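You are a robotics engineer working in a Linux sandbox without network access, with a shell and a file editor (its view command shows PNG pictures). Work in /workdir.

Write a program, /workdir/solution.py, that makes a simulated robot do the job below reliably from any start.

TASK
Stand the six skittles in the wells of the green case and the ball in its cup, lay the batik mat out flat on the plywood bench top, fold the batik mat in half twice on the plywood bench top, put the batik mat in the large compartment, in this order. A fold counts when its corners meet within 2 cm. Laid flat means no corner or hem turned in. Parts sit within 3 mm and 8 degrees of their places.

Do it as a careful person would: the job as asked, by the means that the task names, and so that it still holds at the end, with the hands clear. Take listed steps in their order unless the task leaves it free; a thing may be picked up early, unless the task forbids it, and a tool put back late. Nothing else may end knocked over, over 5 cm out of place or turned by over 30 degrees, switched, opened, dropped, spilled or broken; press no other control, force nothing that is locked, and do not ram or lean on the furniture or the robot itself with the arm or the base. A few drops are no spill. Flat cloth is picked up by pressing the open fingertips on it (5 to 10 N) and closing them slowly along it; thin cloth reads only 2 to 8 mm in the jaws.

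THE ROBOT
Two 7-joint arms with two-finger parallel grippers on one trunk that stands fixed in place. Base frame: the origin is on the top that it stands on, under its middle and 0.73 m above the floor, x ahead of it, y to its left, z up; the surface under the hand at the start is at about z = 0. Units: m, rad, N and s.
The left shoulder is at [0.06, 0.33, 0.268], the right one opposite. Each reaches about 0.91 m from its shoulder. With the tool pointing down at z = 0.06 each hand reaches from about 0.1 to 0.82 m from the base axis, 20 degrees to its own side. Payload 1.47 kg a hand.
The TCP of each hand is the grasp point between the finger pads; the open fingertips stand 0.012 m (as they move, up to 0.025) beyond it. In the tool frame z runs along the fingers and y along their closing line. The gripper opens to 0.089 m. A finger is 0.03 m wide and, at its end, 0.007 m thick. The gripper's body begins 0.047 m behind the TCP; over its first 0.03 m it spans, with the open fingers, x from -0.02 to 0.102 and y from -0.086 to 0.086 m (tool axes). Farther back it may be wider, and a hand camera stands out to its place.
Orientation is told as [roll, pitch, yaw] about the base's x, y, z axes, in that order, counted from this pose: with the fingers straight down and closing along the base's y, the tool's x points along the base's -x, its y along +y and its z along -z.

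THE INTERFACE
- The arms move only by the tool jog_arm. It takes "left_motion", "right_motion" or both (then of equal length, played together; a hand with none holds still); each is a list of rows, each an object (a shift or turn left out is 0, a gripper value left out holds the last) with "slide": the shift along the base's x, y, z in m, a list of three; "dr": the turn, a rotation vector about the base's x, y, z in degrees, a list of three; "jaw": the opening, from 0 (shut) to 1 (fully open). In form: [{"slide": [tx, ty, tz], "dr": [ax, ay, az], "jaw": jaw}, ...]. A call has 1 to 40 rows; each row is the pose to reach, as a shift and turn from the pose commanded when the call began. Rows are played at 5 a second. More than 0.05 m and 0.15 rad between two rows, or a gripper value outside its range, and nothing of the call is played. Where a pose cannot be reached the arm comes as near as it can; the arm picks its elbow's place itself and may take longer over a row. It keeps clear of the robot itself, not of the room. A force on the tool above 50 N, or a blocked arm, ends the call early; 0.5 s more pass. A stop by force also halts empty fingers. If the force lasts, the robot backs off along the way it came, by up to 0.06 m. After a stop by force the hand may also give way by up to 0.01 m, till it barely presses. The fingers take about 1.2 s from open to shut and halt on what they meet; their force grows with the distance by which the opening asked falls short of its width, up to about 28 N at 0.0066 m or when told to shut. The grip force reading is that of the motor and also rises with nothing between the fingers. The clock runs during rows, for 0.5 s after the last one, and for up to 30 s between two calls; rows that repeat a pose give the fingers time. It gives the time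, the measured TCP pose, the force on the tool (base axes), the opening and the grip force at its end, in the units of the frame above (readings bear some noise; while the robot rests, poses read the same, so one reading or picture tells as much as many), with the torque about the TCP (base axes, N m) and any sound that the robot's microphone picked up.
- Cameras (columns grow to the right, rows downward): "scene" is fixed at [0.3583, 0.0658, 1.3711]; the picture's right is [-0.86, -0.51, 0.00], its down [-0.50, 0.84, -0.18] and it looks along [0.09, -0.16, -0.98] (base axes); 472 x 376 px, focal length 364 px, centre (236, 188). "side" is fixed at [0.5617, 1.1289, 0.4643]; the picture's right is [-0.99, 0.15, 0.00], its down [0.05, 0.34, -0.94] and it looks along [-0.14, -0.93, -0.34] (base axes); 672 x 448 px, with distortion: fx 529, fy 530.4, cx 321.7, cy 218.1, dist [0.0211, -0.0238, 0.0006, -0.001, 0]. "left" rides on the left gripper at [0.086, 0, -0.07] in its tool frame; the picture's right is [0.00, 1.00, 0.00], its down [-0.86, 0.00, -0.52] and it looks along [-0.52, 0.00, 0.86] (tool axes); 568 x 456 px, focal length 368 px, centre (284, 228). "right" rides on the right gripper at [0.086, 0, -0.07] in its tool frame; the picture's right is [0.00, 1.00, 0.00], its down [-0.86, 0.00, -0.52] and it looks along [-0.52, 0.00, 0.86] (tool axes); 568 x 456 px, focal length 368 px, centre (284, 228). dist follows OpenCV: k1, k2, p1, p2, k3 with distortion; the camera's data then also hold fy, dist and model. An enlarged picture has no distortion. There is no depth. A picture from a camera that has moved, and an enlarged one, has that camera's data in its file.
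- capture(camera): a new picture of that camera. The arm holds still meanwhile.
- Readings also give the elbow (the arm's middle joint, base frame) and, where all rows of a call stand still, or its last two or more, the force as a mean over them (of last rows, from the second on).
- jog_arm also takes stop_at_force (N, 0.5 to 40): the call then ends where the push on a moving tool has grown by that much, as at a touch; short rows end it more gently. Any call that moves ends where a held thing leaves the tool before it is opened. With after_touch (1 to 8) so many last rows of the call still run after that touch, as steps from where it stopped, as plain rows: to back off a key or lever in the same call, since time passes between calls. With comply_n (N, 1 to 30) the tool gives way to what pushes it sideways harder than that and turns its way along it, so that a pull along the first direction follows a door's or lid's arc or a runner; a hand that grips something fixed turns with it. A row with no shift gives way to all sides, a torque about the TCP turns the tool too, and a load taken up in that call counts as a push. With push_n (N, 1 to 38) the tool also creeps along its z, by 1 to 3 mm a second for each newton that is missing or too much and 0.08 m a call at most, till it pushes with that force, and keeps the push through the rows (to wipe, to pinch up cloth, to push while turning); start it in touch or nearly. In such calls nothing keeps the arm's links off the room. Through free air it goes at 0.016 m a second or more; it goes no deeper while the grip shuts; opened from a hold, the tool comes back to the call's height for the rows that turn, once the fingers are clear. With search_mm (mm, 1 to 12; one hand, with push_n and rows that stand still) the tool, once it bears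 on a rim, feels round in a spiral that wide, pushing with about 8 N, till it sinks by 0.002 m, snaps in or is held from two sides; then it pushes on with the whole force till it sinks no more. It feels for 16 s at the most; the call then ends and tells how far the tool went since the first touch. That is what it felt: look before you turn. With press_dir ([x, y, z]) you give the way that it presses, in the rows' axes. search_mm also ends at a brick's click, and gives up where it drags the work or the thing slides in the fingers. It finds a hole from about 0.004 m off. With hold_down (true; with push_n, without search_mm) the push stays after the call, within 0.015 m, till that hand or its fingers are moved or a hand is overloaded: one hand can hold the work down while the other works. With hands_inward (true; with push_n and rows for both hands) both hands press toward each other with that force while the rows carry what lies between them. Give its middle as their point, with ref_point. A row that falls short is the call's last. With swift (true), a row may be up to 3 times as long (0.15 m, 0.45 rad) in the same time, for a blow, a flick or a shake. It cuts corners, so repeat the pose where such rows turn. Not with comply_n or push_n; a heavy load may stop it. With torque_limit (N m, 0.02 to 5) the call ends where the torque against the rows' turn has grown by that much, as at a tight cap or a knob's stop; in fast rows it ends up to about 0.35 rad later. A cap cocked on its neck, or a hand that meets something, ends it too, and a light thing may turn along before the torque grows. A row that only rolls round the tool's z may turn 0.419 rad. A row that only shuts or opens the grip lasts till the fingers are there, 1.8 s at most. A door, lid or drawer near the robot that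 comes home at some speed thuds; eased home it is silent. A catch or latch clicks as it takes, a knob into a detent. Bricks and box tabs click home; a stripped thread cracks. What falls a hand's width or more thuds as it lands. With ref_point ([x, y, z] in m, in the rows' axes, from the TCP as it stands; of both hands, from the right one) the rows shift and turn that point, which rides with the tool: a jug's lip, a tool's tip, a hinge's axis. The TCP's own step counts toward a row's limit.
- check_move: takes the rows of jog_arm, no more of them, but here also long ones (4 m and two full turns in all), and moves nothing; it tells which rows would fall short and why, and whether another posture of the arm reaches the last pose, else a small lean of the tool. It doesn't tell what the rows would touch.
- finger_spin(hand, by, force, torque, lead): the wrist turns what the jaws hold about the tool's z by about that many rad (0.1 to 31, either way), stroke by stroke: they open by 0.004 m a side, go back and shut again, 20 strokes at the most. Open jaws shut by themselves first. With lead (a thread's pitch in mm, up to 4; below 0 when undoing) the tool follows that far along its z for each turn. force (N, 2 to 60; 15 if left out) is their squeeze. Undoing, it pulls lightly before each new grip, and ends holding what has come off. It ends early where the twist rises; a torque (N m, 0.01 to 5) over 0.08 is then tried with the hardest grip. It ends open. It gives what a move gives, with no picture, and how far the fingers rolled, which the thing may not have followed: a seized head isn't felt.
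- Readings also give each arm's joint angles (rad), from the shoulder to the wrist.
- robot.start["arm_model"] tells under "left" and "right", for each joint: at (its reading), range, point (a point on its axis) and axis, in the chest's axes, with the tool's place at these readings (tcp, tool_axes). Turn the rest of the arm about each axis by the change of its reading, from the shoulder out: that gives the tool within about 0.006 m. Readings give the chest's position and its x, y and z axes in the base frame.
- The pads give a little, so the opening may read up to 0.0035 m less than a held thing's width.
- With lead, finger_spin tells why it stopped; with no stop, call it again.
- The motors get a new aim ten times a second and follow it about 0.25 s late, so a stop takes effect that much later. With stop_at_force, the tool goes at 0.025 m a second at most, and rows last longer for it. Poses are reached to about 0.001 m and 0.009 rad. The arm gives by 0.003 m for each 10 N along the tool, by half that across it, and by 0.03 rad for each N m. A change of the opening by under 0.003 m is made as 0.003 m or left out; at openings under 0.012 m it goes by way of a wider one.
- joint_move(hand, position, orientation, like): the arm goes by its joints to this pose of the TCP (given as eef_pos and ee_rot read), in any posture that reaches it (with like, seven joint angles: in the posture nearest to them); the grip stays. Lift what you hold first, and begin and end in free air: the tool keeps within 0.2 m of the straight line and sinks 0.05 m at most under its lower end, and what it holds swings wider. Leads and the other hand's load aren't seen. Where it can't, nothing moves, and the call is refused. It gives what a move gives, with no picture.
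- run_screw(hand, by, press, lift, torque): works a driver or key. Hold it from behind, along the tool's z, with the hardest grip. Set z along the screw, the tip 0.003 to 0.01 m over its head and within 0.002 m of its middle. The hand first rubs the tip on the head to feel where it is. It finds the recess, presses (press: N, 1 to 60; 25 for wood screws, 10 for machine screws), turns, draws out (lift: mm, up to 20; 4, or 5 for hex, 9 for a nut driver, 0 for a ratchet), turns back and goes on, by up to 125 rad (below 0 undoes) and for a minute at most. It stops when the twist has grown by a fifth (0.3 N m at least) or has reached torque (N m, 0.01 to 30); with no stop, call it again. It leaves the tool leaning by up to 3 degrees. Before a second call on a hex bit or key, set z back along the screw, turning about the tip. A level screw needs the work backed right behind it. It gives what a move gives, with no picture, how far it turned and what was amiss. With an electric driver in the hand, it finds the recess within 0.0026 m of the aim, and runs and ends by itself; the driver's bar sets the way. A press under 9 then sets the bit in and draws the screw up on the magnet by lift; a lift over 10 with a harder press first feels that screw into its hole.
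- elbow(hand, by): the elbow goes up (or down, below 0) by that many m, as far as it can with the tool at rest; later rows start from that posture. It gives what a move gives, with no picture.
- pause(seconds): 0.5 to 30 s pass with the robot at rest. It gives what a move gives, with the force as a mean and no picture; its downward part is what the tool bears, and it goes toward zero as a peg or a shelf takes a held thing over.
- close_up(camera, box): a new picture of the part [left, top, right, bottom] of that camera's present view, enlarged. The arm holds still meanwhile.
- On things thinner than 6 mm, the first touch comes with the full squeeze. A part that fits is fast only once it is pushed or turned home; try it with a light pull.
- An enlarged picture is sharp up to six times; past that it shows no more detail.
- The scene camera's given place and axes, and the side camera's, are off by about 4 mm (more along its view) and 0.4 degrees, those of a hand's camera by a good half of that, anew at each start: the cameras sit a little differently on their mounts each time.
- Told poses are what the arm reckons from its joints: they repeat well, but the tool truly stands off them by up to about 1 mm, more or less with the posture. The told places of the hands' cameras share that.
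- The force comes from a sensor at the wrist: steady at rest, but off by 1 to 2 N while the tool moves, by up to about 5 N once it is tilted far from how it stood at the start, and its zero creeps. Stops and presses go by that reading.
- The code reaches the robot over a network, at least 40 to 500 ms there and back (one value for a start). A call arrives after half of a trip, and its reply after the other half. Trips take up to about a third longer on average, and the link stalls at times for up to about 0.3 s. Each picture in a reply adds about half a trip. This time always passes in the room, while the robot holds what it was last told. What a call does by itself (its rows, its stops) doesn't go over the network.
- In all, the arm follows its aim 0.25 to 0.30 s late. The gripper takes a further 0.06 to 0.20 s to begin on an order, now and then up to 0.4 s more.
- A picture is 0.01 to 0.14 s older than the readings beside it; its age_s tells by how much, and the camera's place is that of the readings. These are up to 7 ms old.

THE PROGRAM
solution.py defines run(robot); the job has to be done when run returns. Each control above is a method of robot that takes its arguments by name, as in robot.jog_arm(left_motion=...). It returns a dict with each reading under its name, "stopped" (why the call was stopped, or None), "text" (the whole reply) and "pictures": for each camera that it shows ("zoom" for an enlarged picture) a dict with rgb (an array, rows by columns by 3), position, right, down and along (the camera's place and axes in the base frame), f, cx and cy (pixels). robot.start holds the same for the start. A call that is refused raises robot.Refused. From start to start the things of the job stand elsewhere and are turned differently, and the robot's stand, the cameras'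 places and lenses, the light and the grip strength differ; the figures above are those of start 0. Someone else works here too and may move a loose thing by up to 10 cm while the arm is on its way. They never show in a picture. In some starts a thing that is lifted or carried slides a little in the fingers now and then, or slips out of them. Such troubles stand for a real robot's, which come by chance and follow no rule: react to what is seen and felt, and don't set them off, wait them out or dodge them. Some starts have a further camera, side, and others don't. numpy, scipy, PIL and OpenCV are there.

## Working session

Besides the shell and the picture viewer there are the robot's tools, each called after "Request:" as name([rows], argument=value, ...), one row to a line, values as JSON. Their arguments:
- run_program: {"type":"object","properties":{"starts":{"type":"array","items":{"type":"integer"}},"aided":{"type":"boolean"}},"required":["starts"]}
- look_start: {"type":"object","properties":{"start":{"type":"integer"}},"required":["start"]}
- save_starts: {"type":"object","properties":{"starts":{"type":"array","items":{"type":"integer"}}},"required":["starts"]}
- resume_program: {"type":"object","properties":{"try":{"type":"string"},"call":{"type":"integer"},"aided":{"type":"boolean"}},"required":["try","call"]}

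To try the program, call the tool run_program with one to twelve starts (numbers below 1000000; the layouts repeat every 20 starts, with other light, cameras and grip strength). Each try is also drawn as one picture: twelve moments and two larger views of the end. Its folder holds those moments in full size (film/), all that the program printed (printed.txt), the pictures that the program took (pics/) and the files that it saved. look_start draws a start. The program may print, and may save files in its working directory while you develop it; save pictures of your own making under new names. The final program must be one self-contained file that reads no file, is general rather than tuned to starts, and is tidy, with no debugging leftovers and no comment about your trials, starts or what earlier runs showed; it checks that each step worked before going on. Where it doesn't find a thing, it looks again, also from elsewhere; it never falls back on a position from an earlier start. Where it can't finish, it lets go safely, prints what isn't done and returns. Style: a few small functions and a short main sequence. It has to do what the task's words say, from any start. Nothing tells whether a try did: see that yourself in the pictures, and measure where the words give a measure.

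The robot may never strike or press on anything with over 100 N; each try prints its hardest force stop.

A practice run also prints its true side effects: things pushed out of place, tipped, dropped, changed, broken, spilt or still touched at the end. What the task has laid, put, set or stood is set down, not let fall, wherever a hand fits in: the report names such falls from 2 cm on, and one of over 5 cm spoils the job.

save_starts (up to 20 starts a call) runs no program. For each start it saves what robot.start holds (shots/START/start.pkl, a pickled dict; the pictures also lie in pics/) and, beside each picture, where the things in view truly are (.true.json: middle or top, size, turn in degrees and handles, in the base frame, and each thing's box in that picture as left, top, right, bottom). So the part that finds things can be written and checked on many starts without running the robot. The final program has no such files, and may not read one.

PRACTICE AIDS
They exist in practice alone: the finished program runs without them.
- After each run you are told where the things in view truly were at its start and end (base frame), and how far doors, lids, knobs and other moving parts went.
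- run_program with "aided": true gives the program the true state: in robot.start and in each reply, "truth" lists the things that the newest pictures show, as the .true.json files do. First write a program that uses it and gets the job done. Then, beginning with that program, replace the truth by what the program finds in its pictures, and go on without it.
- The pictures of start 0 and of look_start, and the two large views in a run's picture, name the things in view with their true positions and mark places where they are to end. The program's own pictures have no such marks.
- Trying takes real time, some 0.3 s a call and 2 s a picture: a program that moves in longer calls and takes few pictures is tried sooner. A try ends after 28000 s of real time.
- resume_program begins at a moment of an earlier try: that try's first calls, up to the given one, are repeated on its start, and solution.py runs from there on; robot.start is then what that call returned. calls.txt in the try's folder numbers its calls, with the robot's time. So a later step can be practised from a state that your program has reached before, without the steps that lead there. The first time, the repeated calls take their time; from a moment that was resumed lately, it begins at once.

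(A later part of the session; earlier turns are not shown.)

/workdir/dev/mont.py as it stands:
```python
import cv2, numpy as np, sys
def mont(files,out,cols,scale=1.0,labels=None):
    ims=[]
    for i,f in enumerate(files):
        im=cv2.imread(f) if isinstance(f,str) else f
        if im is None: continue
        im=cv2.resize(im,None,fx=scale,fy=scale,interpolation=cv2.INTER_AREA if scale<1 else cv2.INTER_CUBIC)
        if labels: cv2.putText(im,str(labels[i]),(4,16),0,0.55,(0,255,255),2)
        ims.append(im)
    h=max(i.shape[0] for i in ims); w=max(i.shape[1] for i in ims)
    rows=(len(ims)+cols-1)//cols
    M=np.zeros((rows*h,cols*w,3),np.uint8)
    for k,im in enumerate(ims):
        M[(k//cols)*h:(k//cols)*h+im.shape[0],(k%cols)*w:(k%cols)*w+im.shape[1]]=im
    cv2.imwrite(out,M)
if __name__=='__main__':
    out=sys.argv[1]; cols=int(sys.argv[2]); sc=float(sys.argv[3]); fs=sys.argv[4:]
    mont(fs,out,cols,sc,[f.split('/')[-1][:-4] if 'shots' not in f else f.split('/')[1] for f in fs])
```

Request:
run_program(starts=[0], aided=true)

```text
start 0: the program ran to its end; ended at 14 s after 18 calls; force stops 0; side effects: none; picture: runs/002_start0/film.png
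truly, at the start (base frame, m): green game case middle [0.752, 0.179, 0.012], turned 23.0 degrees; red ball middle [0.829, 0.266, 0.02], turned 23.0 degrees; wooden skittle middle [0.667, 0.149, 0.041], turned 23.0 degrees; wooden skittle middle [0.727, 0.18, 0.041], turned 23.0 degrees; wooden skittle middle [0.792, 0.201, 0.041], turned 23.0 degrees; wooden skittle middle [0.636, 0.234, 0.041], turned 23.0 degrees; wooden skittle middle [0.701, 0.255, 0.041], turned 23.0 degrees; wooden skittle middle [0.762, 0.286, 0.041], turned 23.0 degrees; batik mat middle [0.32, 0.183, 0.023], its own corners [[0.356, 0.086, 0.001], [0.202, 0.17, 0.005], [0.237, 0.152, 0.013], [0.426, 0.185, 0.001]], 24% lying open; plywood bench top top [0.546, -0.058, 0.0], turned -180.0 degrees; large compartment top [0.733, 0.224, 0.004], turned 23.0 degrees
truly, at the end (base frame, m): green game case middle [0.752, 0.179, 0.012], turned 23.0 degrees; red ball middle [0.829, 0.266, 0.02], turned 23.0 degrees; wooden skittle middle [0.667, 0.149, 0.041], turned 23.0 degrees; wooden skittle middle [0.727, 0.18, 0.041], turned 23.0 degrees; wooden skittle middle [0.792, 0.201, 0.041], turned 23.0 degrees; wooden skittle middle [0.636, 0.234, 0.041], turned 23.0 degrees; wooden skittle middle [0.701, 0.255, 0.041], turned 23.0 degrees; wooden skittle middle [0.762, 0.286, 0.041], turned 23.0 degrees; batik mat middle [0.32, 0.183, 0.023], its own corners [[0.356, 0.086, 0.001], [0.202, 0.17, 0.005], [0.237, 0.152, 0.013], [0.426, 0.185, 0.001]], 24% lying open; plywood bench top top [0.546, -0.058, 0.0], turned -180.0 degrees; large compartment top [0.733, 0.224, 0.004], turned 23.0 degrees
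.005], [0.249, 0.099, 0.005], [0.426, 0.185, 0.001], [0.359, 0.287, 0.019]], 'top_z': 0.079, 'own_corners': [[0.356, 0.086, 0.001], [0.202, 0.17, 0.005], [0.237, 0.152, 0.013], [0.426, 0.185, 0.001]], 'lies_open': 0.24}, {'name': 'plywood bench top', 'top': [0.546, -0.058, 0.0], 'size': [1.18, 0.86], 'yaw': -180.0}, {'name': 'large compartment', 'top': [0.733, 0.224, 0.004], 'size': [0.26, 0.194], 'yaw': 23.0}], 'pictures': {}}
 go left [0.5398, 0.2075, 0.2968] [-0.002, 0.007, -1.025] F [0.0, 0.0, 0.1] open 0.0888 0.0 q [2.599, -1.6, -0.771, 1.644, -1.534, 2.375, -3.063] None t 11.8 []
 go left [0.5398, 0.2075, 0.2968] [-0.002, 0.007, -1.025] F [0.0, 0.1, 0.1] open 0.0888 0.0 q [2.599, -1.6, -0.771, 1.644, -1.534, 2.375, -3.063] None t 12.8 []
3.76 times; it has an f, cx and cy of its own
3.38 times; it has an f, cx and cy of its own
[{'name': 'green game case', 'centre': [0.752, 0.179, 0.012], 'size': [0.27, 0.3, 0.024], 'yaw': 23.0, 'tilt': 0, 'foot_top_z': [0.0, 0.024]}, {'name': 'red ball', 'centre': [0.829, 0.266, 0.02], 'size': [0.032, 0.032, 0.032], 'yaw': 23.0, 'tilt': 0, 'foot_top_z': [0.004, 0.036]}, {'name': 'wooden skittle', 'centre': [0.667, 0.149, 0.041], 'size': [0.024, 0.024, 0.074], 'yaw': 23.0, 'tilt': 0, 'foot_top_z': [0.004, 0.078]}, {'name': 'wooden skittle', 'centre': [0.727, 0.18, 0.041], 'size': [0.024, 0.024, 0.074], 'yaw': 23.0, 'tilt': 0, 'foot_top_z': [0.004, 0.078]}, {'name': 'wooden skittle', 'centre': [0.792, 0.201, 0.041], 'size': [0.024, 0.024, 0.074], 'yaw': 23.0, 'tilt': 0, 'foot_top_z': [0.004, 0.078]}, {'name': 'wooden skittle', 'centre': [0.636, 0.234, 0.041], 'size': [0.024, 0.024, 0.074], 'yaw': 23.0, 'tilt': 0, 'foot_top_z': [0.004, 0.078]}, {'name': 'wooden skittle', 'centre': [0.701, 0.255, 0.041], 'size': [0.024, 0.024, 0.074],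 'yaw': 23.0, 'tilt': 0, 'foot_top_z': [0.004, 0.078]}, {'name': 'wooden skittle', 'centre': [0.762, 0.286, 0.041], 'size': [0.024, 0.024, 0.074], 'yaw': 23.0, 'tilt': 0, 'foot_top_z': [0.004, 0.078]}, {'name': 'batik mat', 'centre': [0.32, 0.183, 0.023], 'corners': [[0.207, 0.194, 0.005], [0.249, 0.099, 0.005], [0.426, 0.185, 0.001], [0.359, 0.287, 0.019]], 'top_z': 0.079, 'own_corners': [[0.356, 0.086, 0.001], [0.202, 0.17, 0.005], [0.237, 0.152, 0.013], [0.426, 0.185, 0.001]], 'lies_open': 0.24}, {'name': 'plywood bench top', 'top': [0.546, -0.058, 0.0], 'size': [1.18, 0.86], 'yaw': -180.0}, {'name': 'large compartment', 'top': [0.733, 0.224, 0.004], 'size': [0.26, 0.194], 'yaw': 23.0}]
```

```bash
cd /workdir; ls
```

```text
dev
pics
runs
shots
solution.py
start0
```

```bash
cd /workdir; ls -R runs; cut -c1-600 runs/002_start0/printed.txt; cut -c1-200 runs/002_start0/calls.txt
```

```text
runs:
002_start0

runs/002_start0:
calls.txt
film
film.png
log.pkl
pics
printed.txt
solution.py

runs/002_start0/film:
00_0s.png
01_0s.png
02_5s.png
03_5s.png
04_5s.png
05_5s.png
06_10s.png
07_10s.png
08_10s.png
09_10s.png
10_14s.png
11_14s.png

runs/002_start0/pics:
000_left.json
000_left.png
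000_right.json
000_right.png
000_scene.json
000_scene.png
000_side.json
000_side.png
002_left.json
002_left.png
007_left.json
007_left.png
009_left.json
009_left.png
010_zoom.json
010_zoom.png
013_left.json
013_left.png
017_left.json
017_left.png
018_side.json
018_side.png
019_zoom.json
019_zoom.png
020_zoom.json
020_zoom.png
/workdir/runs/002_start0 ['Refused', '__class__', '__delattr__', '__dict__', '__dir__', '__doc__', '__eq__', '__firstlineno__', '__format__', '__ge__', '__getattr__', '__getattribute__', '__getstate__', '__gt__', '__hash__', '__init__', '__init_subclass__', '__le__', '__lt__', '__module__', '__ne__', '__new__', '__reduce__', '__reduce_ex__', '__repr__', '__setattr__', '__sizeof__', '__static_attributes__', '__str__', '__subclasshook__', '__weakref__', '_answer', '_n', 'start']
 go left [0.5249, 0.2153, 0.2976] [0.0, 0.003, -0.002] F [0.1, -1.2, 0.3] open 0.0888 0.0 q [1.976, -0.536, -1.426, 1.81, -0.534, 1.442, -2.492] stopped in row 7 (right hand): the arm was blocked (forearm on something outside); the commanded pose is now the measured one t 2.1 []
 go right [0.3682, -0.2607, 0.2923] [0.0, 0.0, 0.0] F [0.1, -0.2, -0.6] open 0.0888 0.1 q [0.354, -0.564, -0.103, 2.367, -0.058, 1.335, -2.862] stopped in row 7 (right hand): the arm was blocked (forearm on something outside); the commanded pose is now the measured one t 2.1 []
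clock: 2.1
left_eef_pos: [0.5249, 0.2153, 0.2976]
left_ee_rot: [0.0, 0.003, -0.002]
left_ft_force: [0.1, -1.2, 0.3]
left_moment: [0.12, 0.04, -0.01]
left_opening: 0.0888
left_gripper_force: 0.0
left_joint angles: [1.976, -0.536, -1.426, 1.81, -0.534, 1.442, -2.492]
left_elbow: [0.1653, 0.441, 0.5241]
right_eef_pos: [0.3682, -0.2607, 0.2923]
right_ee_rot: [0.0, 0.0, 0.0]
right_ft_force: [0.1, -0.2, -0.6]
right_moment: [0.03, 0.03, 0.01]
right_opening: 0.0888
right_gripper_force: 0.1
right_joint angles: [0.354, -0.564, -0.103, 2.367, -0.058, 1.335, -2.862]
right_elbow: [-0.0439, -0.3742, 0.5439]
left joints allow a turn about the tool's z of: [0.873, -6.283]
right joints allow a turn about the tool's z of: [6.283, -1.571]
the right forearm leant on something, up to 38 N
chest position: [0.0001, -0.0003, 0.2681]
chest axes: [[1.0, -0.0006, 0.0001], [0.0006, 1.0, -0.0002], [-0.0001, 0.0002, 1.0]]
hardest press of base, trunk or arm so far: 33 N
stops so far: 1
stopped in row 7 (right hand): the arm was blocked (forearm on something outside); the commanded pose is now the measured one
dict_keys(['stopped', 'text', 'clock', 'left_eef_pos', 'left_ee_rot', 'left_ft_force', 'left_moment', 'left_opening', 'left_gripper_force', 'left_joint angles', 'left_elbow', 'right_eef_pos', 'right_ee_rot', 'right_ft_force', 'right_moment', 'right_opening', 'right_gripper_force', 'right_joint angles', 'right_elbow', "left joints allow a turn about the tool's z of", "right joints allow a turn about the tool's z of", 'the right forearm leant on something, up to 38 N', 'chest position', 'chest axes', 'hardest press of base, trunk or arm so far', 'stops so far', 'stopped in row 7 (right hand)', '
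taken dict_keys(['stopped', 'text', 'taken', 'truth', 'pictures'])
 go left [0.5404, 0.2084, 0.2978] [-0.005, 0.005, -1.018] F [-0.1, 0.1, 0.3] open 0.0888 0.1 q [2.585, -1.587, -0.785, 1.641, -1.517, 2.36, -3.06] None t 5.2 []
 go left [0.5404, 0.2084, 0.2978] [-0.004, 0.007, -1.018] F [0.1, 0.1, 0.1] open 0.0888 0.0 q [2.583, -1.585, -0.787, 1.641, -1.517, 2.36, -3.058] None t 6.2 []
 go left [0.5404, 0.2084, 0.2977] [-0.004, 0.007, -1.018] F [0.1, 0.1, 0.1] open 0.0888 0.1 q [2.583, -1.585, -0.787, 1.641, -1.517, 2.36, -3.058] None t 7.2 []
 go left [0.5404, 0.2085, 0.2977] [-0.004, 0.007, -1.018] F [0.2, 0.1, 0.2] open 0.0888 0.1 q [2.583, -1.585, -0.787, 1.641, -1.517, 2.36, -3.058] None t 8.5 []
2.28 times; it has an f, cx and cy of its own
 go left [0.5398, 0.2076, 0.2968] [-0.002, 0.007, -1.025] F [-0.1, 0.0, 0.2] open 0.0888 0.0 q [2.599, -1.6, -0.771, 1.644, -1.534, 2.375, -3.063] None t 10.2 []
{'stopped': None, 'text': 'left hand would fall short: row 1, 2, 3 (row 1: joint 7 at its end (1 is at the shoulder); short by 0.049 m and 0.0 rad; another posture of the arm reaches the last pose)', 'left hand would fall short': 'row 1, 2, 3 (row 1: joint 7 at its end (1 is at the shoulder); short by 0.049 m and 0.0 rad; another posture of the arm reaches the last pose)', 'truth': [{'name': 'green game case', 'centre': [0.752, 0.179, 0.012], 'size': [0.27, 0.3, 0.024], 'yaw': 23.0, 'tilt': 0, 'foot_top_z': [0.0, 0.024]}, {'name': 'red ball', 'centre': [0.829, 0.266, 0.02], 'size': [0.032, 0.0
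 go left [0.5398, 0.2075, 0.2968] [-0.002, 0.007, -1.025] F [0.0, 0.0, 0.1] open 0.0888 0.0 q [2.599, -1.6, -0.771, 1.644, -1.534, 2.375, -3.063] None t 11.8 []
 go left [0.5398, 0.2075, 0.2968] [-0.002, 0.007, -1.025] F [0.0, 0.1, 0.1] open 0.0888 0.0 q [2.599, -1.6, -0.771, 1.644, -1.534, 2.375, -3.063] None t 12.8 []
3.76 times; it has an f, cx and cy of its own
3.38 times; it has an f, cx and cy of its own
[{'name': 'green game case', 'centre': [0.752, 0.179, 0.012], 'size': [0.27, 0.3, 0.024], 'yaw': 23.0, 'tilt': 0, 'foot_top_z': [0.0, 0.024]}, {'name': 'red ball', 'centre': [0.829, 0.266, 0.02], 'size': [0.032, 0.032, 0.032], 'yaw': 23.0, 'tilt': 0, 'foot_top_z': [0.004, 0.036]}, {'name': 'wooden skittle', 'centre': [0.667, 0.149, 0.041], 'size': [0.024, 0.024, 0.074], 'yaw': 23.0, 'tilt': 0, 'foot_top_z': [0.004, 0.078]}, {'name': 'wooden skittle', 'centre': [0.727, 0.18, 0.041], 'size': [0.024, 0.024, 0.074], 'yaw': 23.0, 'tilt': 0, 'foot_top_z': [0.004, 0.078]}, {'name': 'wooden skittle', 
1 2.1 s jog_arm
2 2.4 s capture
3 5.2 s jog_arm
4 6.2 s jog_arm
5 7.2 s jog_arm
6 7.5 s capture
7 8.5 s jog_arm
8 8.8 s capture
9 9.2 s close_up
10 10.2 s jog_arm
11 10.5 s capture
12 10.8 s check_move
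13 11.8 s jog_arm
14 12.8 s jog_arm
15 13.0 s capture
16 13.4 s capture
17 13.8 s close_up
18 14.2 s close_up
```

View /workdir/runs/002_start0/film.png

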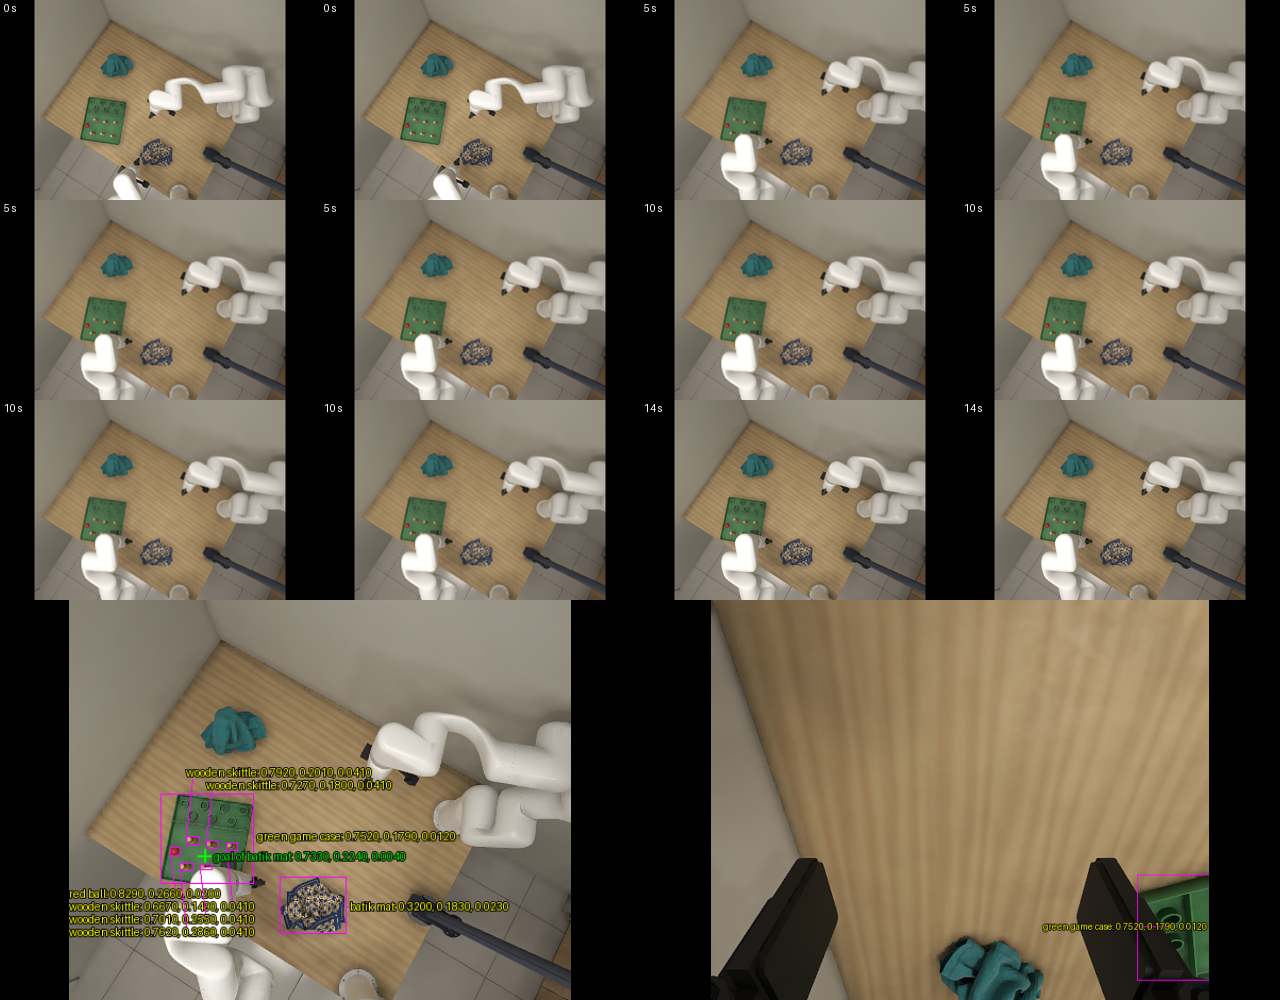

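```bash
cd /workdir; R=runs/002_start0/pics; python3 dev/mont.py dev/m1.png 2 1.3 $R/002_left.png $R/018_side.png $R/019_zoom.png $R/020_zoom.png; cat $R/019_zoom.json; python3 -c "
import cv2
for f in ['010','019','020']: print(cv2.imread('$R/'+f+'_zoom.png').shape)"
```

```text
{"position": [0.3583, 0.0658, 1.3711], "right": [-0.8585, -0.5128, 0.0], "down": [-0.5042, 0.844, -0.1828], "along": [0.0938, -0.157, -0.9831], "f": 1369.7, "cx": 634.6, "cy": 48.9, "age_s": 0.114}(456, 568, 3)
(376, 472, 3)
(448, 672, 3)
```

View /workdir/dev/m1.png

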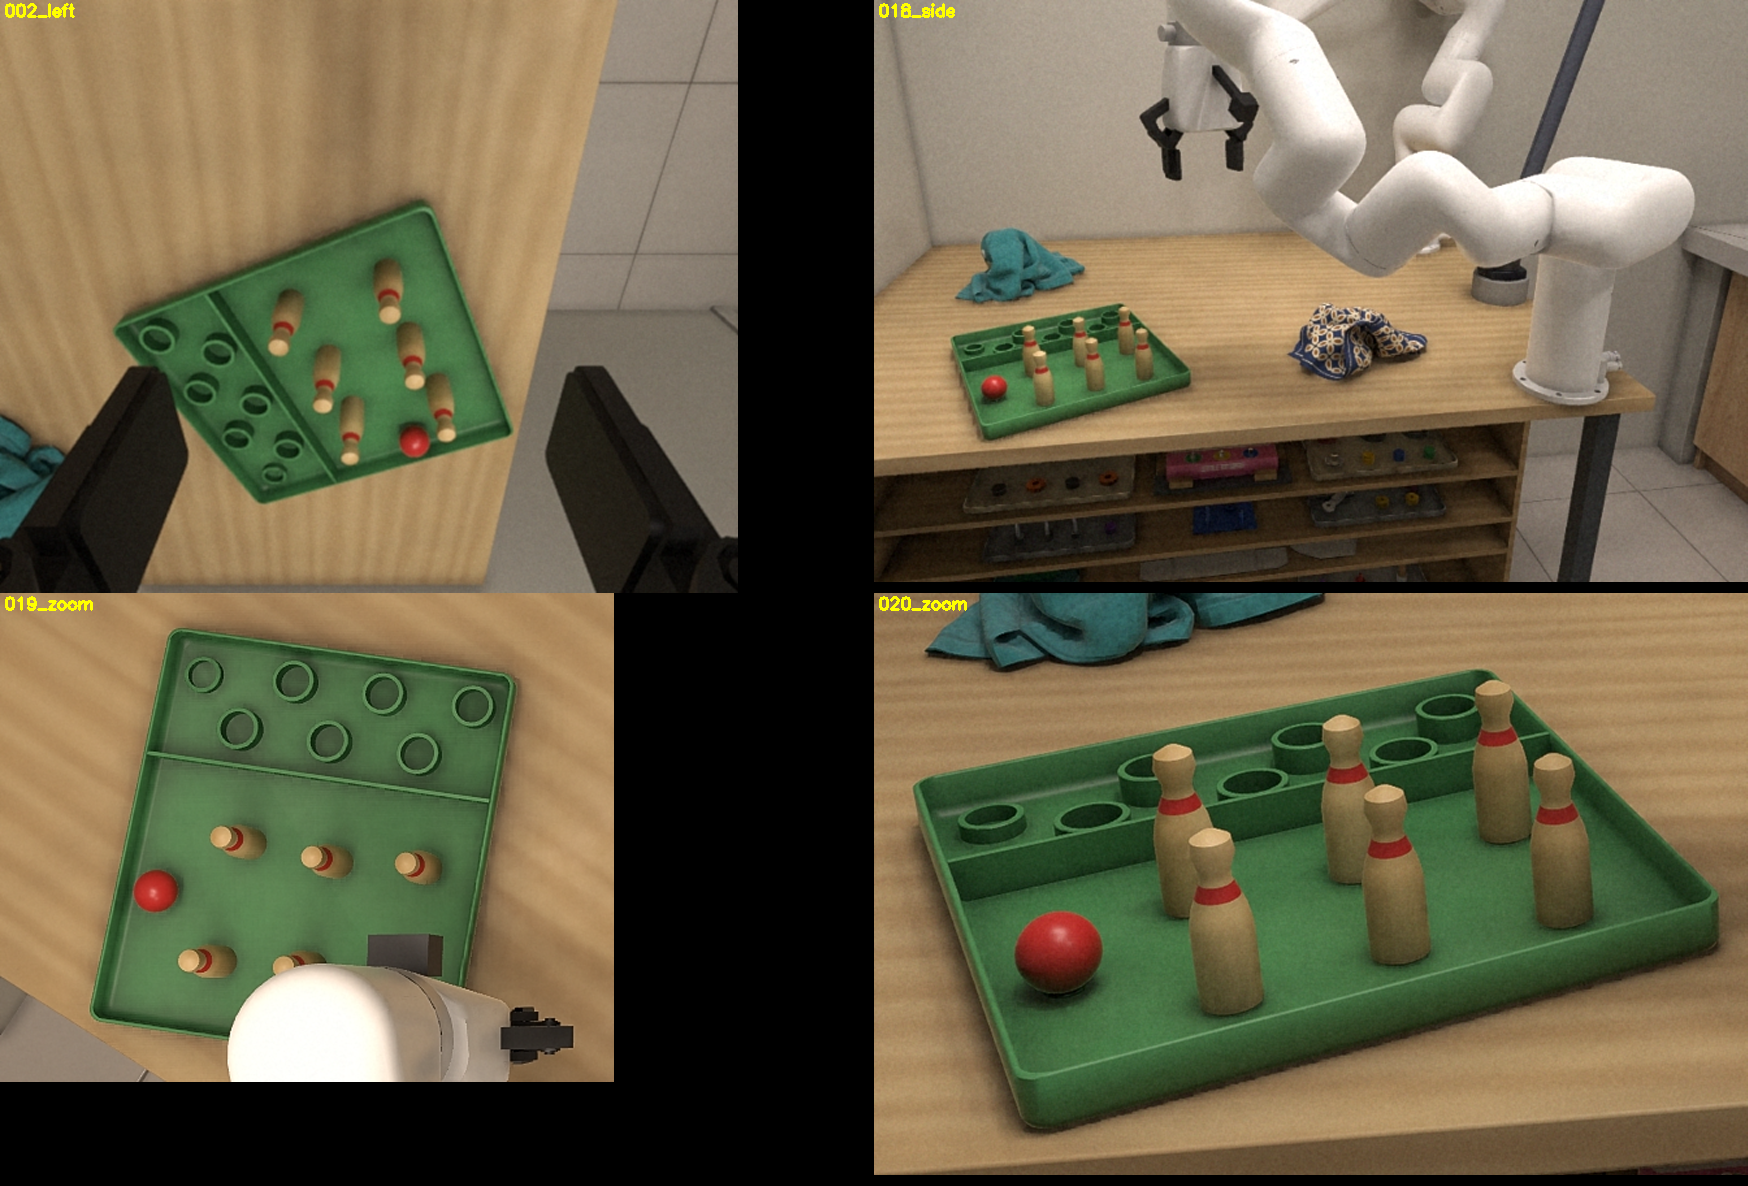

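```bash
cd /workdir; cat > dev/kin0.py <<'E'
import pickle, numpy as np
from scipy.spatial.transform import Rotation as Rot
class Kin:
    def __init__(s,model,chest):
        s.at=np.array(model['at']); s.rng=np.array(model['range'])
        s.pt=np.array(model['point'])+chest; s.ax=np.array(model['axis']); s.ax/=np.linalg.norm(s.ax,axis=1)[:,None]
        s.tcp=np.array(model['tcp'])+chest; s.R=np.array(model['tool_axes']).T
    def fk(s,q):
        R=np.eye(3); t=np.zeros(3); P=[];A=[]
        for i in range(7):
            p=R@s.pt[i]+t; a=R@s.ax[i]; P.append(p);A.append(a)
            Q=Rot.from_rotvec(a*(q[i]-s.at[i])).as_matrix()
            R=Q@R; t=Q@(t-p)+p
        return R@s.tcp+t,R@s.R,np.array(P),np.array(A)
if __name__=='__main__':
    np.set_printoptions(precision=4,suppress=True)
    d=pickle.load(open('shots/0/start.pkl','rb'))
    for h in ('left','right'):
        k=Kin(d['arm_model'][h],np.array(d['chest position']))
        p,R,P,A=k.fk(np.zeros(7)); print(h,p,R,P,A,sep='\n')
        for n,kw,r in pickle.load(open('runs/002_start0/log.pkl','rb')):
            if 'left_eef_pos' in r:
                p,R,P,A=k.fk(r[h+'_joint angles']); print(p-r[h+'_eef_pos'],P[3]-r[h+'_elbow'])
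E
python3 dev/kin0.py
cat > dev/rect.py <<'E'
import json, cv2, numpy as np, sys
def cam(f):
    c=json.load(open(f+'.json')); c['rgb']=cv2.imread(f+'.png')[:,:,::-1]
    for k in ('position','right','down','along'): c[k]=np.array(c[k])
    return c
def proj(c,P):
    d=P-c['position']; z=d@c['along']
    return np.stack([c['cx']+c['f']*(d@c['right'])/z,c['cy']+c['f']*(d@c['down'])/z],-1)
def rect(c,cx,cy,yaw,z,hw,hh,res):
    a=np.radians(yaw); u,v=np.meshgrid(np.arange(-hw,hw,res),np.arange(hh,-hh,-res))
    P=np.stack([cx+u*np.cos(a)-v*np.sin(a),cy+u*np.sin(a)+v*np.cos(a),np.full_like(u,z)],-1)
    px=proj(c,P).astype(np.float32)-0.5
    return cv2.remap(np.ascontiguousarray(c['rgb']),px[...,0],px[...,1],cv2.INTER_CUBIC)
E
python3 -c "
import sys; sys.path.insert(0,'dev')
from rect import *
ims=[]
for f in ['019_zoom','002_left']:
    im=rect(cam('runs/002_start0/pics/'+f),0.752,0.179,23,0.018,0.16,0.17,0.0004)[:,:,::-1].copy()
    for i in range(-15,16,5):
        cv2.line(im,(400+i*25,0),(400+i*25,850),(255,255,255),1); cv2.line(im,(0,425+i*25),(800,425+i*25),(255,255,255),1)
    ims.append(im)
cv2.imwrite('dev/m1.png',np.hstack(ims))
"
```

```text
left
[-0.0409  0.3298  1.1504]
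[[-1.      0.0001  0.0002]
 [-0.0001 -1.      0.0002]
 [ 0.0002  0.0002  1.    ]]
[[ 0.06    0.3298  0.2681]
 [ 0.06    0.3298  0.2681]
 [ 0.0601  0.3298  0.5611]
 [ 0.1126  0.3299  0.5611]
 [ 0.0351  0.3299  0.9036]
 [ 0.0351  0.3299  0.9036]
 [-0.0409  0.3298  1.0006]]
[[ 0.      0.     -1.    ]
 [-0.0001  1.      0.    ]
 [-0.     -0.     -1.    ]
 [-0.0001  1.     -0.0001]
 [-0.0001 -0.0001 -1.    ]
 [-0.0001  1.     -0.0002]
 [-0.0002 -0.0002 -1.    ]]
[-0.0003  0.0001  0.    ] [-0.0011 -0.0001 -0.0002]
[-0.0005 -0.0005  0.0002] [-0.0002 -0.0007  0.0005]
[-0.0003  0.0004  0.0002] [-0.0004 -0.0003 -0.0001]
[-0.0003  0.0004  0.0003] [-0.0004 -0.0003 -0.0001]
[-0.0003  0.0003  0.0003] [-0.0004 -0.0003 -0.0001]
[-0.0002 -0.0011  0.0007] [-0.0004 -0.0009  0.0003]
[-0.0002 -0.001   0.0007] [-0.0004 -0.0009  0.0003]
[-0.0002 -0.001   0.0007] [-0.0004 -0.0009  0.0003]
right
[-0.0411 -0.3304  1.1504]
[[-1.      0.0002  0.    ]
 [-0.0002 -1.     -0.    ]
 [ 0.     -0.      1.    ]]
[[ 0.06   -0.3302  0.2681]
 [ 0.06   -0.3302  0.2681]
 [ 0.06   -0.3302  0.5611]
 [ 0.1125 -0.3302  0.5611]
 [ 0.0349 -0.3302  0.9036]
 [ 0.0349 -0.3302  0.9036]
 [-0.0411 -0.3303  1.0006]]
[[ 0.      0.      1.    ]
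 [-0.0001  1.      0.    ]
 [-0.0001  0.      1.    ]
 [-0.0001  1.      0.    ]
 [-0.     -0.0001  1.    ]
 [-0.0001  1.      0.    ]
 [ 0.     -0.      1.    ]]
[0.0002 0.0001 0.0005] [ 0.0002 -0.0001 -0.0003]
[-0.0001 -0.0006  0.0003] [-0.     -0.0003 -0.0002]
[-0.0001 -0.0008  0.0001] [-0.     -0.0003 -0.0002]
[-0.0002 -0.0008 -0.    ] [-0.     -0.0003 -0.0002]
[-0.0002 -0.0008 -0.    ] [-0.     -0.0003 -0.0002]
[-0.0002 -0.0008 -0.    ] [-0.     -0.0003 -0.0002]
[-0.0002 -0.0008 -0.    ] [-0.     -0.0003 -0.0002]
[-0.0002 -0.0008 -0.    ] [-0.     -0.0003 -0.0002]
```

View /workdir/dev/m1.png

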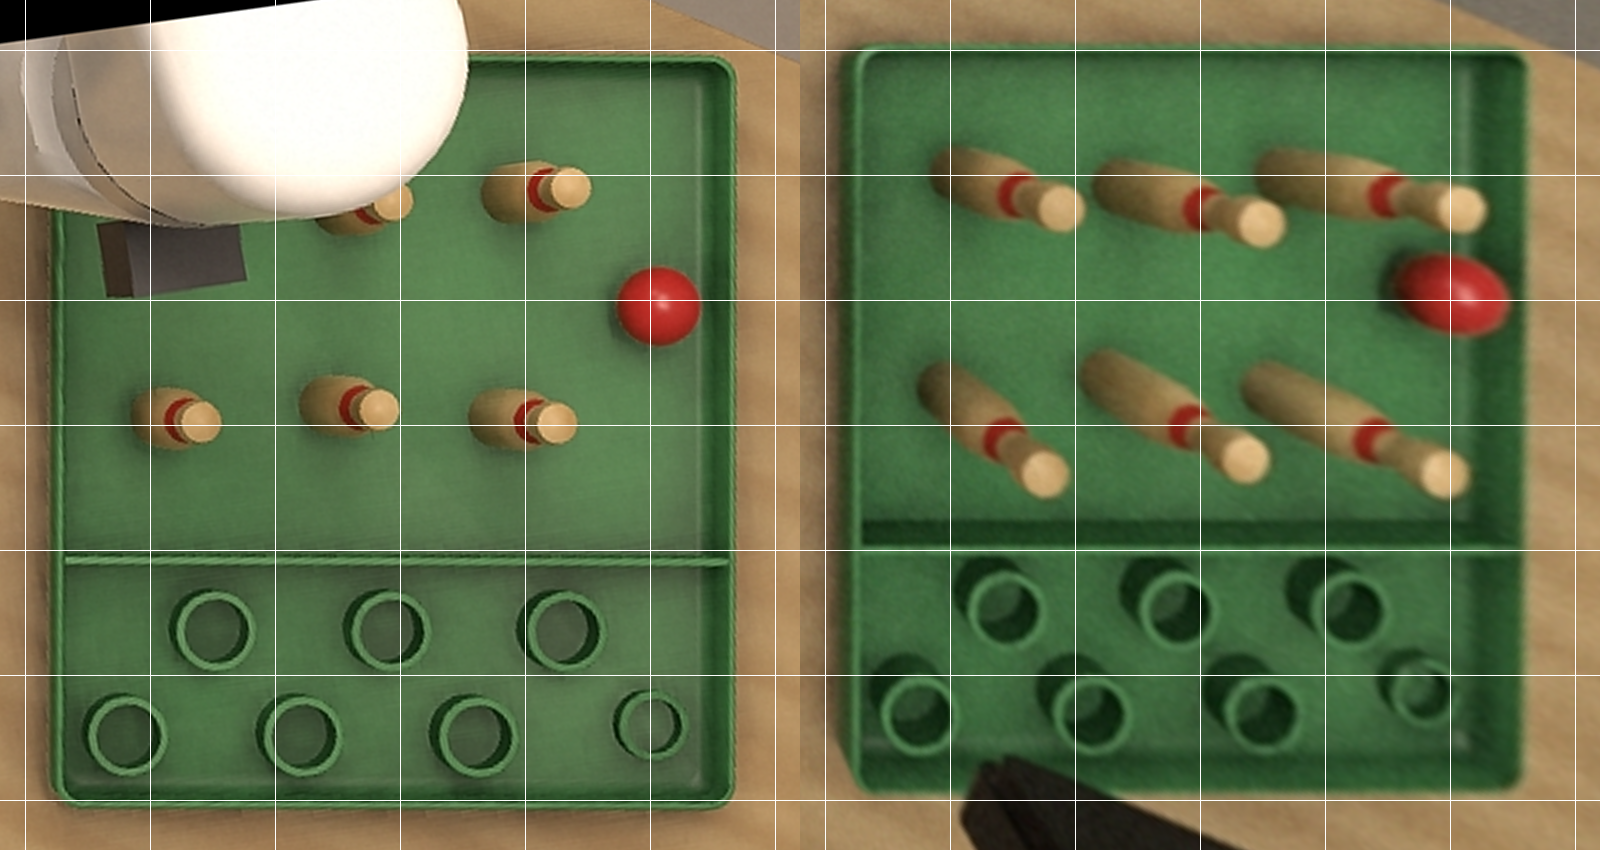

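```bash
cd /workdir; cat > dev/t1.py <<'E'
import sys; sys.path.insert(0,'dev')
from kin0 import *
np.set_printoptions(precision=3,suppress=True)
d=pickle.load(open('shots/0/start.pkl','rb'))
R0=np.diag([-1.,1,-1])
def ik(k,q,p,R,lam=0.01,W=np.ones(7),it=20):
    q=np.array(q,float)
    for _ in range(it):
        x,Rc,P,A=k.fk(q)
        e=np.r_[p-x,Rot.from_matrix(R@Rc.T).as_rotvec()]
        if np.abs(e).max()<1e-5: break
        J=np.vstack([np.cross(A,x-P).T,A.T])*W
        q+=W*(J.T@np.linalg.solve(J@J.T+lam**2*np.eye(6),e))
    return q
r=pickle.load(open('runs/002_start0/log.pkl','rb'))[0][2]
for h in ('left','right'):
    k=Kin(d['arm_model'][h],np.array(d['chest position']))
    q=np.array(d[h+'_joint angles']); p0=np.array(d[h+'_eef_pos']); p1=np.array(r[h+'_eef_pos'])
    for t in np.linspace(0,1,15): q=ik(k,q,p0+(p1-p0)*t,R0)
    print(q,r[h+'_joint angles'])
E
python3 dev/t1.py
```

```text
[ 1.973 -0.541 -1.421  1.813 -0.539  1.439 -2.487] [1.976, -0.536, -1.426, 1.81, -0.534, 1.442, -2.492]
[ 0.352 -0.563 -0.103  2.368 -0.056  1.335 -2.863] [0.354, -0.564, -0.103, 2.367, -0.058, 1.335, -2.862]
```

```bash
cd /workdir; cat > dev/lib1.py <<'E'
import time, pickle
import numpy as np, cv2
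from scipy.spatial.transform import Rotation as Rot
np.set_printoptions(precision=4,suppress=True,linewidth=160)
DOWN=np.diag([-1.,1,-1])
def rotvec(v):
    return cv2.Rodrigues(np.asarray(v,float))[0]
def turn_between(A,B):
    return Rot.from_matrix(B@A.T).as_rotvec()
def tool(yaw=180,tilt=0,az=0):
    a=np.radians(az)
    return rotvec(np.radians(tilt)*np.array([np.sin(a),-np.cos(a),0]))@rotvec([0,0,np.radians(yaw)])@DOWN
class Arm:
    def __init__(s,start,hand):
        m=start['arm_model'][hand]; chest=np.array(start['chest position'])
        s.hand=hand; s.at=np.array(m['at']); s.rng=np.array(m['range'])
        s.pt=np.array(m['point'])+chest; s.ax=np.array(m['axis']); s.ax/=np.linalg.norm(s.ax,axis=1)[:,None]
        s.tcp=np.array(m['tcp'])+chest; s.R=np.array(m['tool_axes']).T
        s.shoulder=s.pt[0]; s.sign=np.sign(s.ax[0,2])
    def fk(s,q):
        R=np.eye(3); t=np.zeros(3); P=np.zeros((7,3)); A=np.zeros((7,3))
        for i in range(7):
            P[i]=R@s.pt[i]+t; A[i]=R@s.ax[i]
            Q=rotvec(A[i]*(q[i]-s.at[i])); R=Q@R; t=Q@(t-P[i])+P[i]
        return R@s.tcp+t,R@s.R,P,A
    def ik(s,q,p,R,lean=None,it=30):
        q=np.array(q,float)
        for _ in range(it):
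            x,Rc,P,A=s.fk(q)
            e=np.r_[p-x,turn_between(Rc,R)]
            J=np.vstack([np.cross(A,x-P).T,A.T])
            if lean is not None:
                n=np.cross([0,0,1],P[4]-P[0]); n/=np.linalg.norm(n)
                e=np.r_[e,lean-n@(P[3]-P[0])]
                J=np.vstack([J,np.r_[np.cross(A[:3],P[3]-P[:3])@n,0,0,0,0]])
            if np.abs(e).max()<2e-4: return q,True
            dq=J.T@np.linalg.solve(J@J.T+2e-4*np.eye(len(e)),e)
            q+=dq*min(1,0.4/np.abs(dq).max())
        return q,False
    def posture(s,p,R,lean=0.0):
        d=p-0.25*R[:,2]-s.shoulder; az=np.arctan2(d[1],d[0])
        q=np.array([s.sign*az,0.1,0,1.8,0,1.25,0])
        _,Rc,_,A=s.fk(q)
        q[6]=np.arctan2(np.cross(Rc[:,0],R[:,0])@A[6],Rc[:,0]@R[:,0])
        q,ok=s.ik(q,p,R,lean,60)
        q[6]=(q[6]+np.pi)%(2*np.pi)-np.pi
        return q,ok
    def wall_y(s,q):
        _,_,P,A=s.fk(q)
        c=P[4]+A[4]*((P[3]-P[4])@A[4])
        return min(P[3][1]-0.07*A[3][1],c[1]-0.07*A[3][1])-0.055
    def limit(s,q):
        return min((q-s.rng[:,0]).min(),(s.rng[:,1]-q).min())
class Bot:
    def __init__(s,robot):
        s.r=robot; s.last=robot.start; s.log=[]; s.n=0
        import os
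        st=robot.start if 'arm_model' in robot.start else pickle.load(open('/workdir/shots/0/start.pkl','rb'))
        s.arm={h:Arm(st,h) for h in ('left','right')}
        if 'left_eef_pos' not in s.last: s.call('pause',seconds=0.5)
    def pose(s,h):
        return np.array(s.last[h+'_eef_pos']),Rot.from_euler('xyz',s.last[h+'_ee_rot']).as_matrix()@DOWN
    def q(s,h): return np.array(s.last[h+'_joint angles'])
    def call(s,name,**k):
        r=getattr(s.r,name)(**k); s.n+=1
        if 'left_eef_pos' in r: s.last=r
        s.truth=r.get('truth')
        s.log.append((name,k,r))
        return r
    def show(s,h,tag):
        r=s.last
        extra=[l for l in r['text'].split('\n') if not l.startswith(('left_','right_','chest','clock','left joints','right joints','truth','hardest','stops so'))]
        print(f'#{s.n}',tag,h,r[h+'_eef_pos'],np.round(np.degrees(r[h+'_ee_rot']),1),'F',r[h+'_ft_force'],'open',r[h+'_opening'],r[h+'_gripper_force'],'q',np.round(r[h+'_joint angles'],2),'wall %.3f'%s.arm[h].wall_y(s.q(h)),'t',r['clock'],extra)
    def jm(s,h,p,R,lean=0.0):
        p=np.array(p,float); q,ok=s.arm[h].posture(p,R,lean)
        q0=s.q(h); w=min(s.arm[h].wall_y(q0+(q-q0)*t) for t in np.linspace(0,1,12))
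        print('   jm plan',q,ok,'wall',w)
        r=s.call('joint_move',hand=h,position=p.tolist(),orientation=Rot.from_matrix(R@DOWN).as_euler('xyz').tolist(),like=q.tolist())
        s.show(h,'jm'); return r
    def path(s,paths,jaw=None,hold=0,**k):
        "paths: hand -> list of (p,R), one per row"
        n=len(next(iter(paths.values())))
        for i in range(0,n+hold,40):
            kk=dict(k)
            for h,ps in paths.items():
                p0,R0=s.pose(h); rows=[]
                for p,R in (list(ps)+[ps[-1]]*hold)[i:i+40]:
                    row={'slide':(np.array(p)-p0).tolist(),'dr':np.degrees(turn_between(R0,R)).tolist()}
                    j=jaw.get(h) if isinstance(jaw,dict) else jaw
                    if j is not None: row['jaw']=j
                    rows.append(row)
                kk[h+'_motion']=rows
            r=s.call('jog_arm',**kk)
            for h in paths: s.show(h,'go')
            if r['stopped']: break
        return r
    def go(s,*ways,step=0.04,turn=0.13,**k):
        "ways: dicts hand->(p,R)"
        hands=sorted({h for w in ways for h in w})
        cur={h:s.pose(h) for h in hands}; paths={h:[] for h in hands}
        for w in ways:
            tg={h:tuple(c if t is None else np.array(t,float) for c,t in zip(cur[h],w.get(h,(None,None)))) for h in hands}
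            dr={h:turn_between(cur[h][1],tg[h][1]) for h in hands}
            n=max(1,*[int(np.ceil(max(np.linalg.norm(tg[h][0]-cur[h][0])/step,np.linalg.norm(dr[h])/turn))) for h in hands])
            for h in hands:
                paths[h]+=[(cur[h][0]+(tg[h][0]-cur[h][0])*i/n,rotvec(dr[h]*i/n)@cur[h][1]) for i in range(1,n+1)]
            cur=tg
        return s.path(paths,**k)
    def jaw(s,hands,jaws,**k):
        r=s.call('jog_arm',**{h+'_motion':[{'jaw':float(j)} for j in jaws] for h in hands},**k)
        for h in hands: s.show(h,'jaw')
        return r
    def mat(s,tag=''):
        m=[t for t in s.truth if 'mat' in t['name']]
        if not m: print('   no mat'); return None
        m=m[0]; print('   MAT',tag,{k:v for k,v in m.items() if k not in('name','box')}); return np.array(m['own_corners'])
    def zoom(s,cam,p,r):
        c=s.cams[cam] if cam in('scene','side') else None
        d=np.array(p)-c['position']; z=d@c['along']; u=c['cx']+c['f']*d@c['right']/z; v=c['cy']+c['f']*d@c['down']/z; w=c['f']*r/z
        H,W=c['rgb'].shape[:2]
        return s.call('close_up',camera=cam,box=[int(max(0,u-w*W/H)),int(max(0,v-w)),int(min(W,u+w*W/H)),int(min(H,v+w))])
    def setcams(s,start):
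        s.cams=pickle.load(open(f'/workdir/shots/{start}/start.pkl','rb'))['pictures']
    def dump(s,name='log.pkl'):
        pickle.dump(s.log,open(name,'wb'))
E
cat dev/lib1.py > solution.py; cat >> solution.py <<'E'
def run(robot):
    b=Bot(robot); b.setcams(0); b.truth=robot.start['truth']
    C=b.mat()
    b.jm('right',[0.42,-0.2,0.3],tool(180),0.08)
    b.jm('left',[0.72,0.18,0.24],tool(180,30,0))
    b.call('capture',camera='left')
    b.go({'left':([0.76,0.09,0.14],tool(180-17,30,-17))})
    b.call('capture',camera='left')
    b.go({'left':([0.72,0.09,0.14],tool(90,10,-17))})
    b.call('capture',camera='left')
    b.go({'left':([0.68,0.09,0.14],tool(250,10,-17))})
    b.call('capture',camera='left')
    b.go({'left':([0.25,0.18,0.25],tool(180,30,0))}) if 0 else None
    b.go({'left':([0.36,0.15,0.25],tool(180,15,0))})
    b.call('capture',camera='left')
    c=C[3]
    b.go({'left':([c[0]-0.02,c[1],0.10],tool(180))},jaw=0.6)
    b.call('capture',camera='left')
    b.go({'left':([c[0]-0.02,c[1],0.04],tool(180))})
    b.go({'left':([c[0]-0.02,c[1],0.0],tool(180))},stop_at_force=4,step=0.005)
    b.zoom('side',c,0.1)
    b.jaw(['left'],np.linspace(0.6,0,14).tolist()+[0,0,0],push_n=7)
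    b.zoom('side',c,0.1); b.call('capture',camera='left'); b.mat()
    b.go({'left':([c[0]-0.02,c[1],0.15],None)},step=0.02)
    b.call('capture',camera='side'); b.mat()
    b.go({'left':([0.38,0.1,0.55],None)},step=0.03,hold=5)
    b.call('capture',camera='side'); b.mat()
    b.call('capture',camera='left'); b.call('capture',camera='scene')
    b.dump()
E
```

```text
(no output)
```

Request:
run_program(starts=[0], aided=true)

```text
start 0: the program ran to its end; ended at 43 s after 25 calls; force stops 0; side effects: game mat is still touched; picture: runs/003_start0/film.png
truly, at the start (base frame, m): green game case middle [0.752, 0.179, 0.012], turned 23.0 degrees; red ball middle [0.829, 0.266, 0.02], turned 23.0 degrees; wooden skittle middle [0.667, 0.149, 0.041], turned 23.0 degrees; wooden skittle middle [0.727, 0.18, 0.041], turned 23.0 degrees; wooden skittle middle [0.792, 0.201, 0.041], turned 23.0 degrees; wooden skittle middle [0.636, 0.234, 0.041], turned 23.0 degrees; wooden skittle middle [0.701, 0.255, 0.041], turned 23.0 degrees; wooden skittle middle [0.762, 0.286, 0.041], turned 23.0 degrees; batik mat middle [0.32, 0.183, 0.023], its own corners [[0.356, 0.086, 0.001], [0.202, 0.17, 0.005], [0.237, 0.152, 0.013], [0.426, 0.185, 0.001]], 24% lying open; plywood bench top top [0.546, -0.058, 0.0], turned -180.0 degrees; large compartment top [0.733, 0.224, 0.004], turned 23.0 degrees
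truly, at the end (base frame, m): green game case middle [0.752, 0.179, 0.012], turned 23.0 degrees; red ball middle [0.829, 0.266, 0.02], turned 23.0 degrees; wooden skittle middle [0.667, 0.149, 0.041], turned 23.0 degrees; wooden skittle middle [0.727, 0.18, 0.041], turned 23.0 degrees; wooden skittle middle [0.792, 0.201, 0.041], turned 23.0 degrees; wooden skittle middle [0.636, 0.234, 0.041], turned 23.0 degrees; wooden skittle middle [0.701, 0.255, 0.041], turned 23.0 degrees; wooden skittle middle [0.762, 0.286, 0.041], turned 23.0 degrees; batik mat middle [0.349, 0.097, 0.379], its own corners [[0.396, 0.109, 0.435], [0.332, 0.029, 0.185], [0.33, 0.15, 0.164], [0.41, 0.099, 0.534]], 9% lying open; plywood bench top top [0.546, -0.058, 0.0], turned -180.0 degrees; large compartment top [0.733, 0.224, 0.004], turned 23.0 degrees
1.5  -0.21  0.42  0.18] wall 0.140 t 10.2 []
#6 go left [0.7195, 0.0905, 0.1403] [-9.5  3.  89.2] F [0.2, -0.2, 0.2] open 0.0888 0.2 q [ 0.08  0.81  0.43  1.23 -0.38  1.   -1.04] wall 0.173 t 13.6 []
#8 go left [0.6804, 0.0898, 0.1407] [   9.9    0.4 -109.8] F [0.2, 0.0, 0.2] open 0.0888 0.0 q [ 0.44  0.62 -0.09  1.48  0.05  0.87  1.57] wall 0.106 t 19.1 []
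#10 go left [0.3591, 0.15, 0.249] [   0.2   15.2 -179.8] F [0.6, 0.0, 0.4] open 0.0888 0.1 q [ 0.59 -0.61  0.03  2.59 -0.16  0.94  0.7 ] wall 0.267 t 22.3 []
#12 go left [0.4071, 0.1852, 0.1] [ -0.1  -0.4 179.8] F [0.0, 0.1, 0.1] open 0.0528 0.1 q [ 0.56 -0.09 -0.16  2.55 -0.02  0.69  0.41] wall 0.182 t 24.4 []
#14 go left [0.4051, 0.1853, 0.0408] [  0.    0.1 179.9] F [-0.1, 0.1, 0.1] open 0.0528 0.1 q [ 0.55  0.07 -0.15  2.6   0.02  0.47  0.38] wall 0.152 t 25.9 []
#15 go left [0.406, 0.1846, 0.0266] [  0.    0.2 179.8] F [0.2, 0.0, 1.1] open 0.0528 0.2 q [ 0.55  0.12 -0.14  2.6   0.04  0.42  0.37] wall 0.144 t 27.8 ["stopped in row 5 (left hand): the force on the tool changed by as much as was asked; the commanded pose now lies on the row's line, as far along as the tool got"]
#17 jaw left [0.407, 0.1837, 0.0286] [   0.1    0.4 -179.9] F [-0.3, 0.3, 7.0] open 0.0041 28.4 q [ 0.55  0.11 -0.14  2.6   0.04  0.43  0.38] wall 0.144 t 33.3 []
   MAT  {'centre': [0.327, 0.189, 0.018], 'corners': [[0.201, 0.165, 0.005], [0.254, 0.097, 0.008], [0.436, 0.18, 0.013], [0.342, 0.303, 0.028]], 'top_z': 0.061, 'own_corners': [[0.366, 0.106, 0.001], [0.201, 0.165, 0.005], [0.249, 0.172, 0.018], [0.436, 0.18, 0.013]], 'lies_open': 0.27}
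#20 go left [0.4045, 0.186, 0.147] [   0.     0.3 -179.9] F [0.0, 0.2, -0.2] open 0.0041 27.9 q [ 0.53 -0.21 -0.13  2.52 -0.04  0.83  0.43] wall 0.203 t 36.4 []
   MAT  {'centre': [0.332, 0.19, 0.058], 'corners': [[0.203, 0.157, 0.005], [0.341, 0.096, 0.047], [0.434, 0.184, 0.132], [0.3, 0.288, 0.011]], 'top_z': 0.154, 'own_corners': [[0.418, 0.186, 0.031], [0.203, 0.157, 0.005], [0.245, 0.177, 0.021], [0.434, 0.184, 0.132]], 'lies_open': 0.24}
#22 go left [0.3807, 0.1001, 0.5496] [   0.1    0.3 -179.9] F [-0.2, 0.3, -0.3] open 0.0041 27.9 q [ 0.57  0.02  0.05  1.04 -0.    2.08  0.62] wall 0.185 t 41.4 []
   MAT  {'centre': [0.35, 0.098, 0.379], 'corners': [[0.304, 0.127, 0.264], [0.332, 0.03, 0.185], [0.42, 0.054, 0.431], [0.351, 0.15, 0.234]], 'top_z': 0.553, 'own_corners': [[0.396, 0.11, 0.435], [0.332, 0.03, 0.185], [0.332, 0.154, 0.164], [0.41, 0.099, 0.534]], 'lies_open': 0.09}
```

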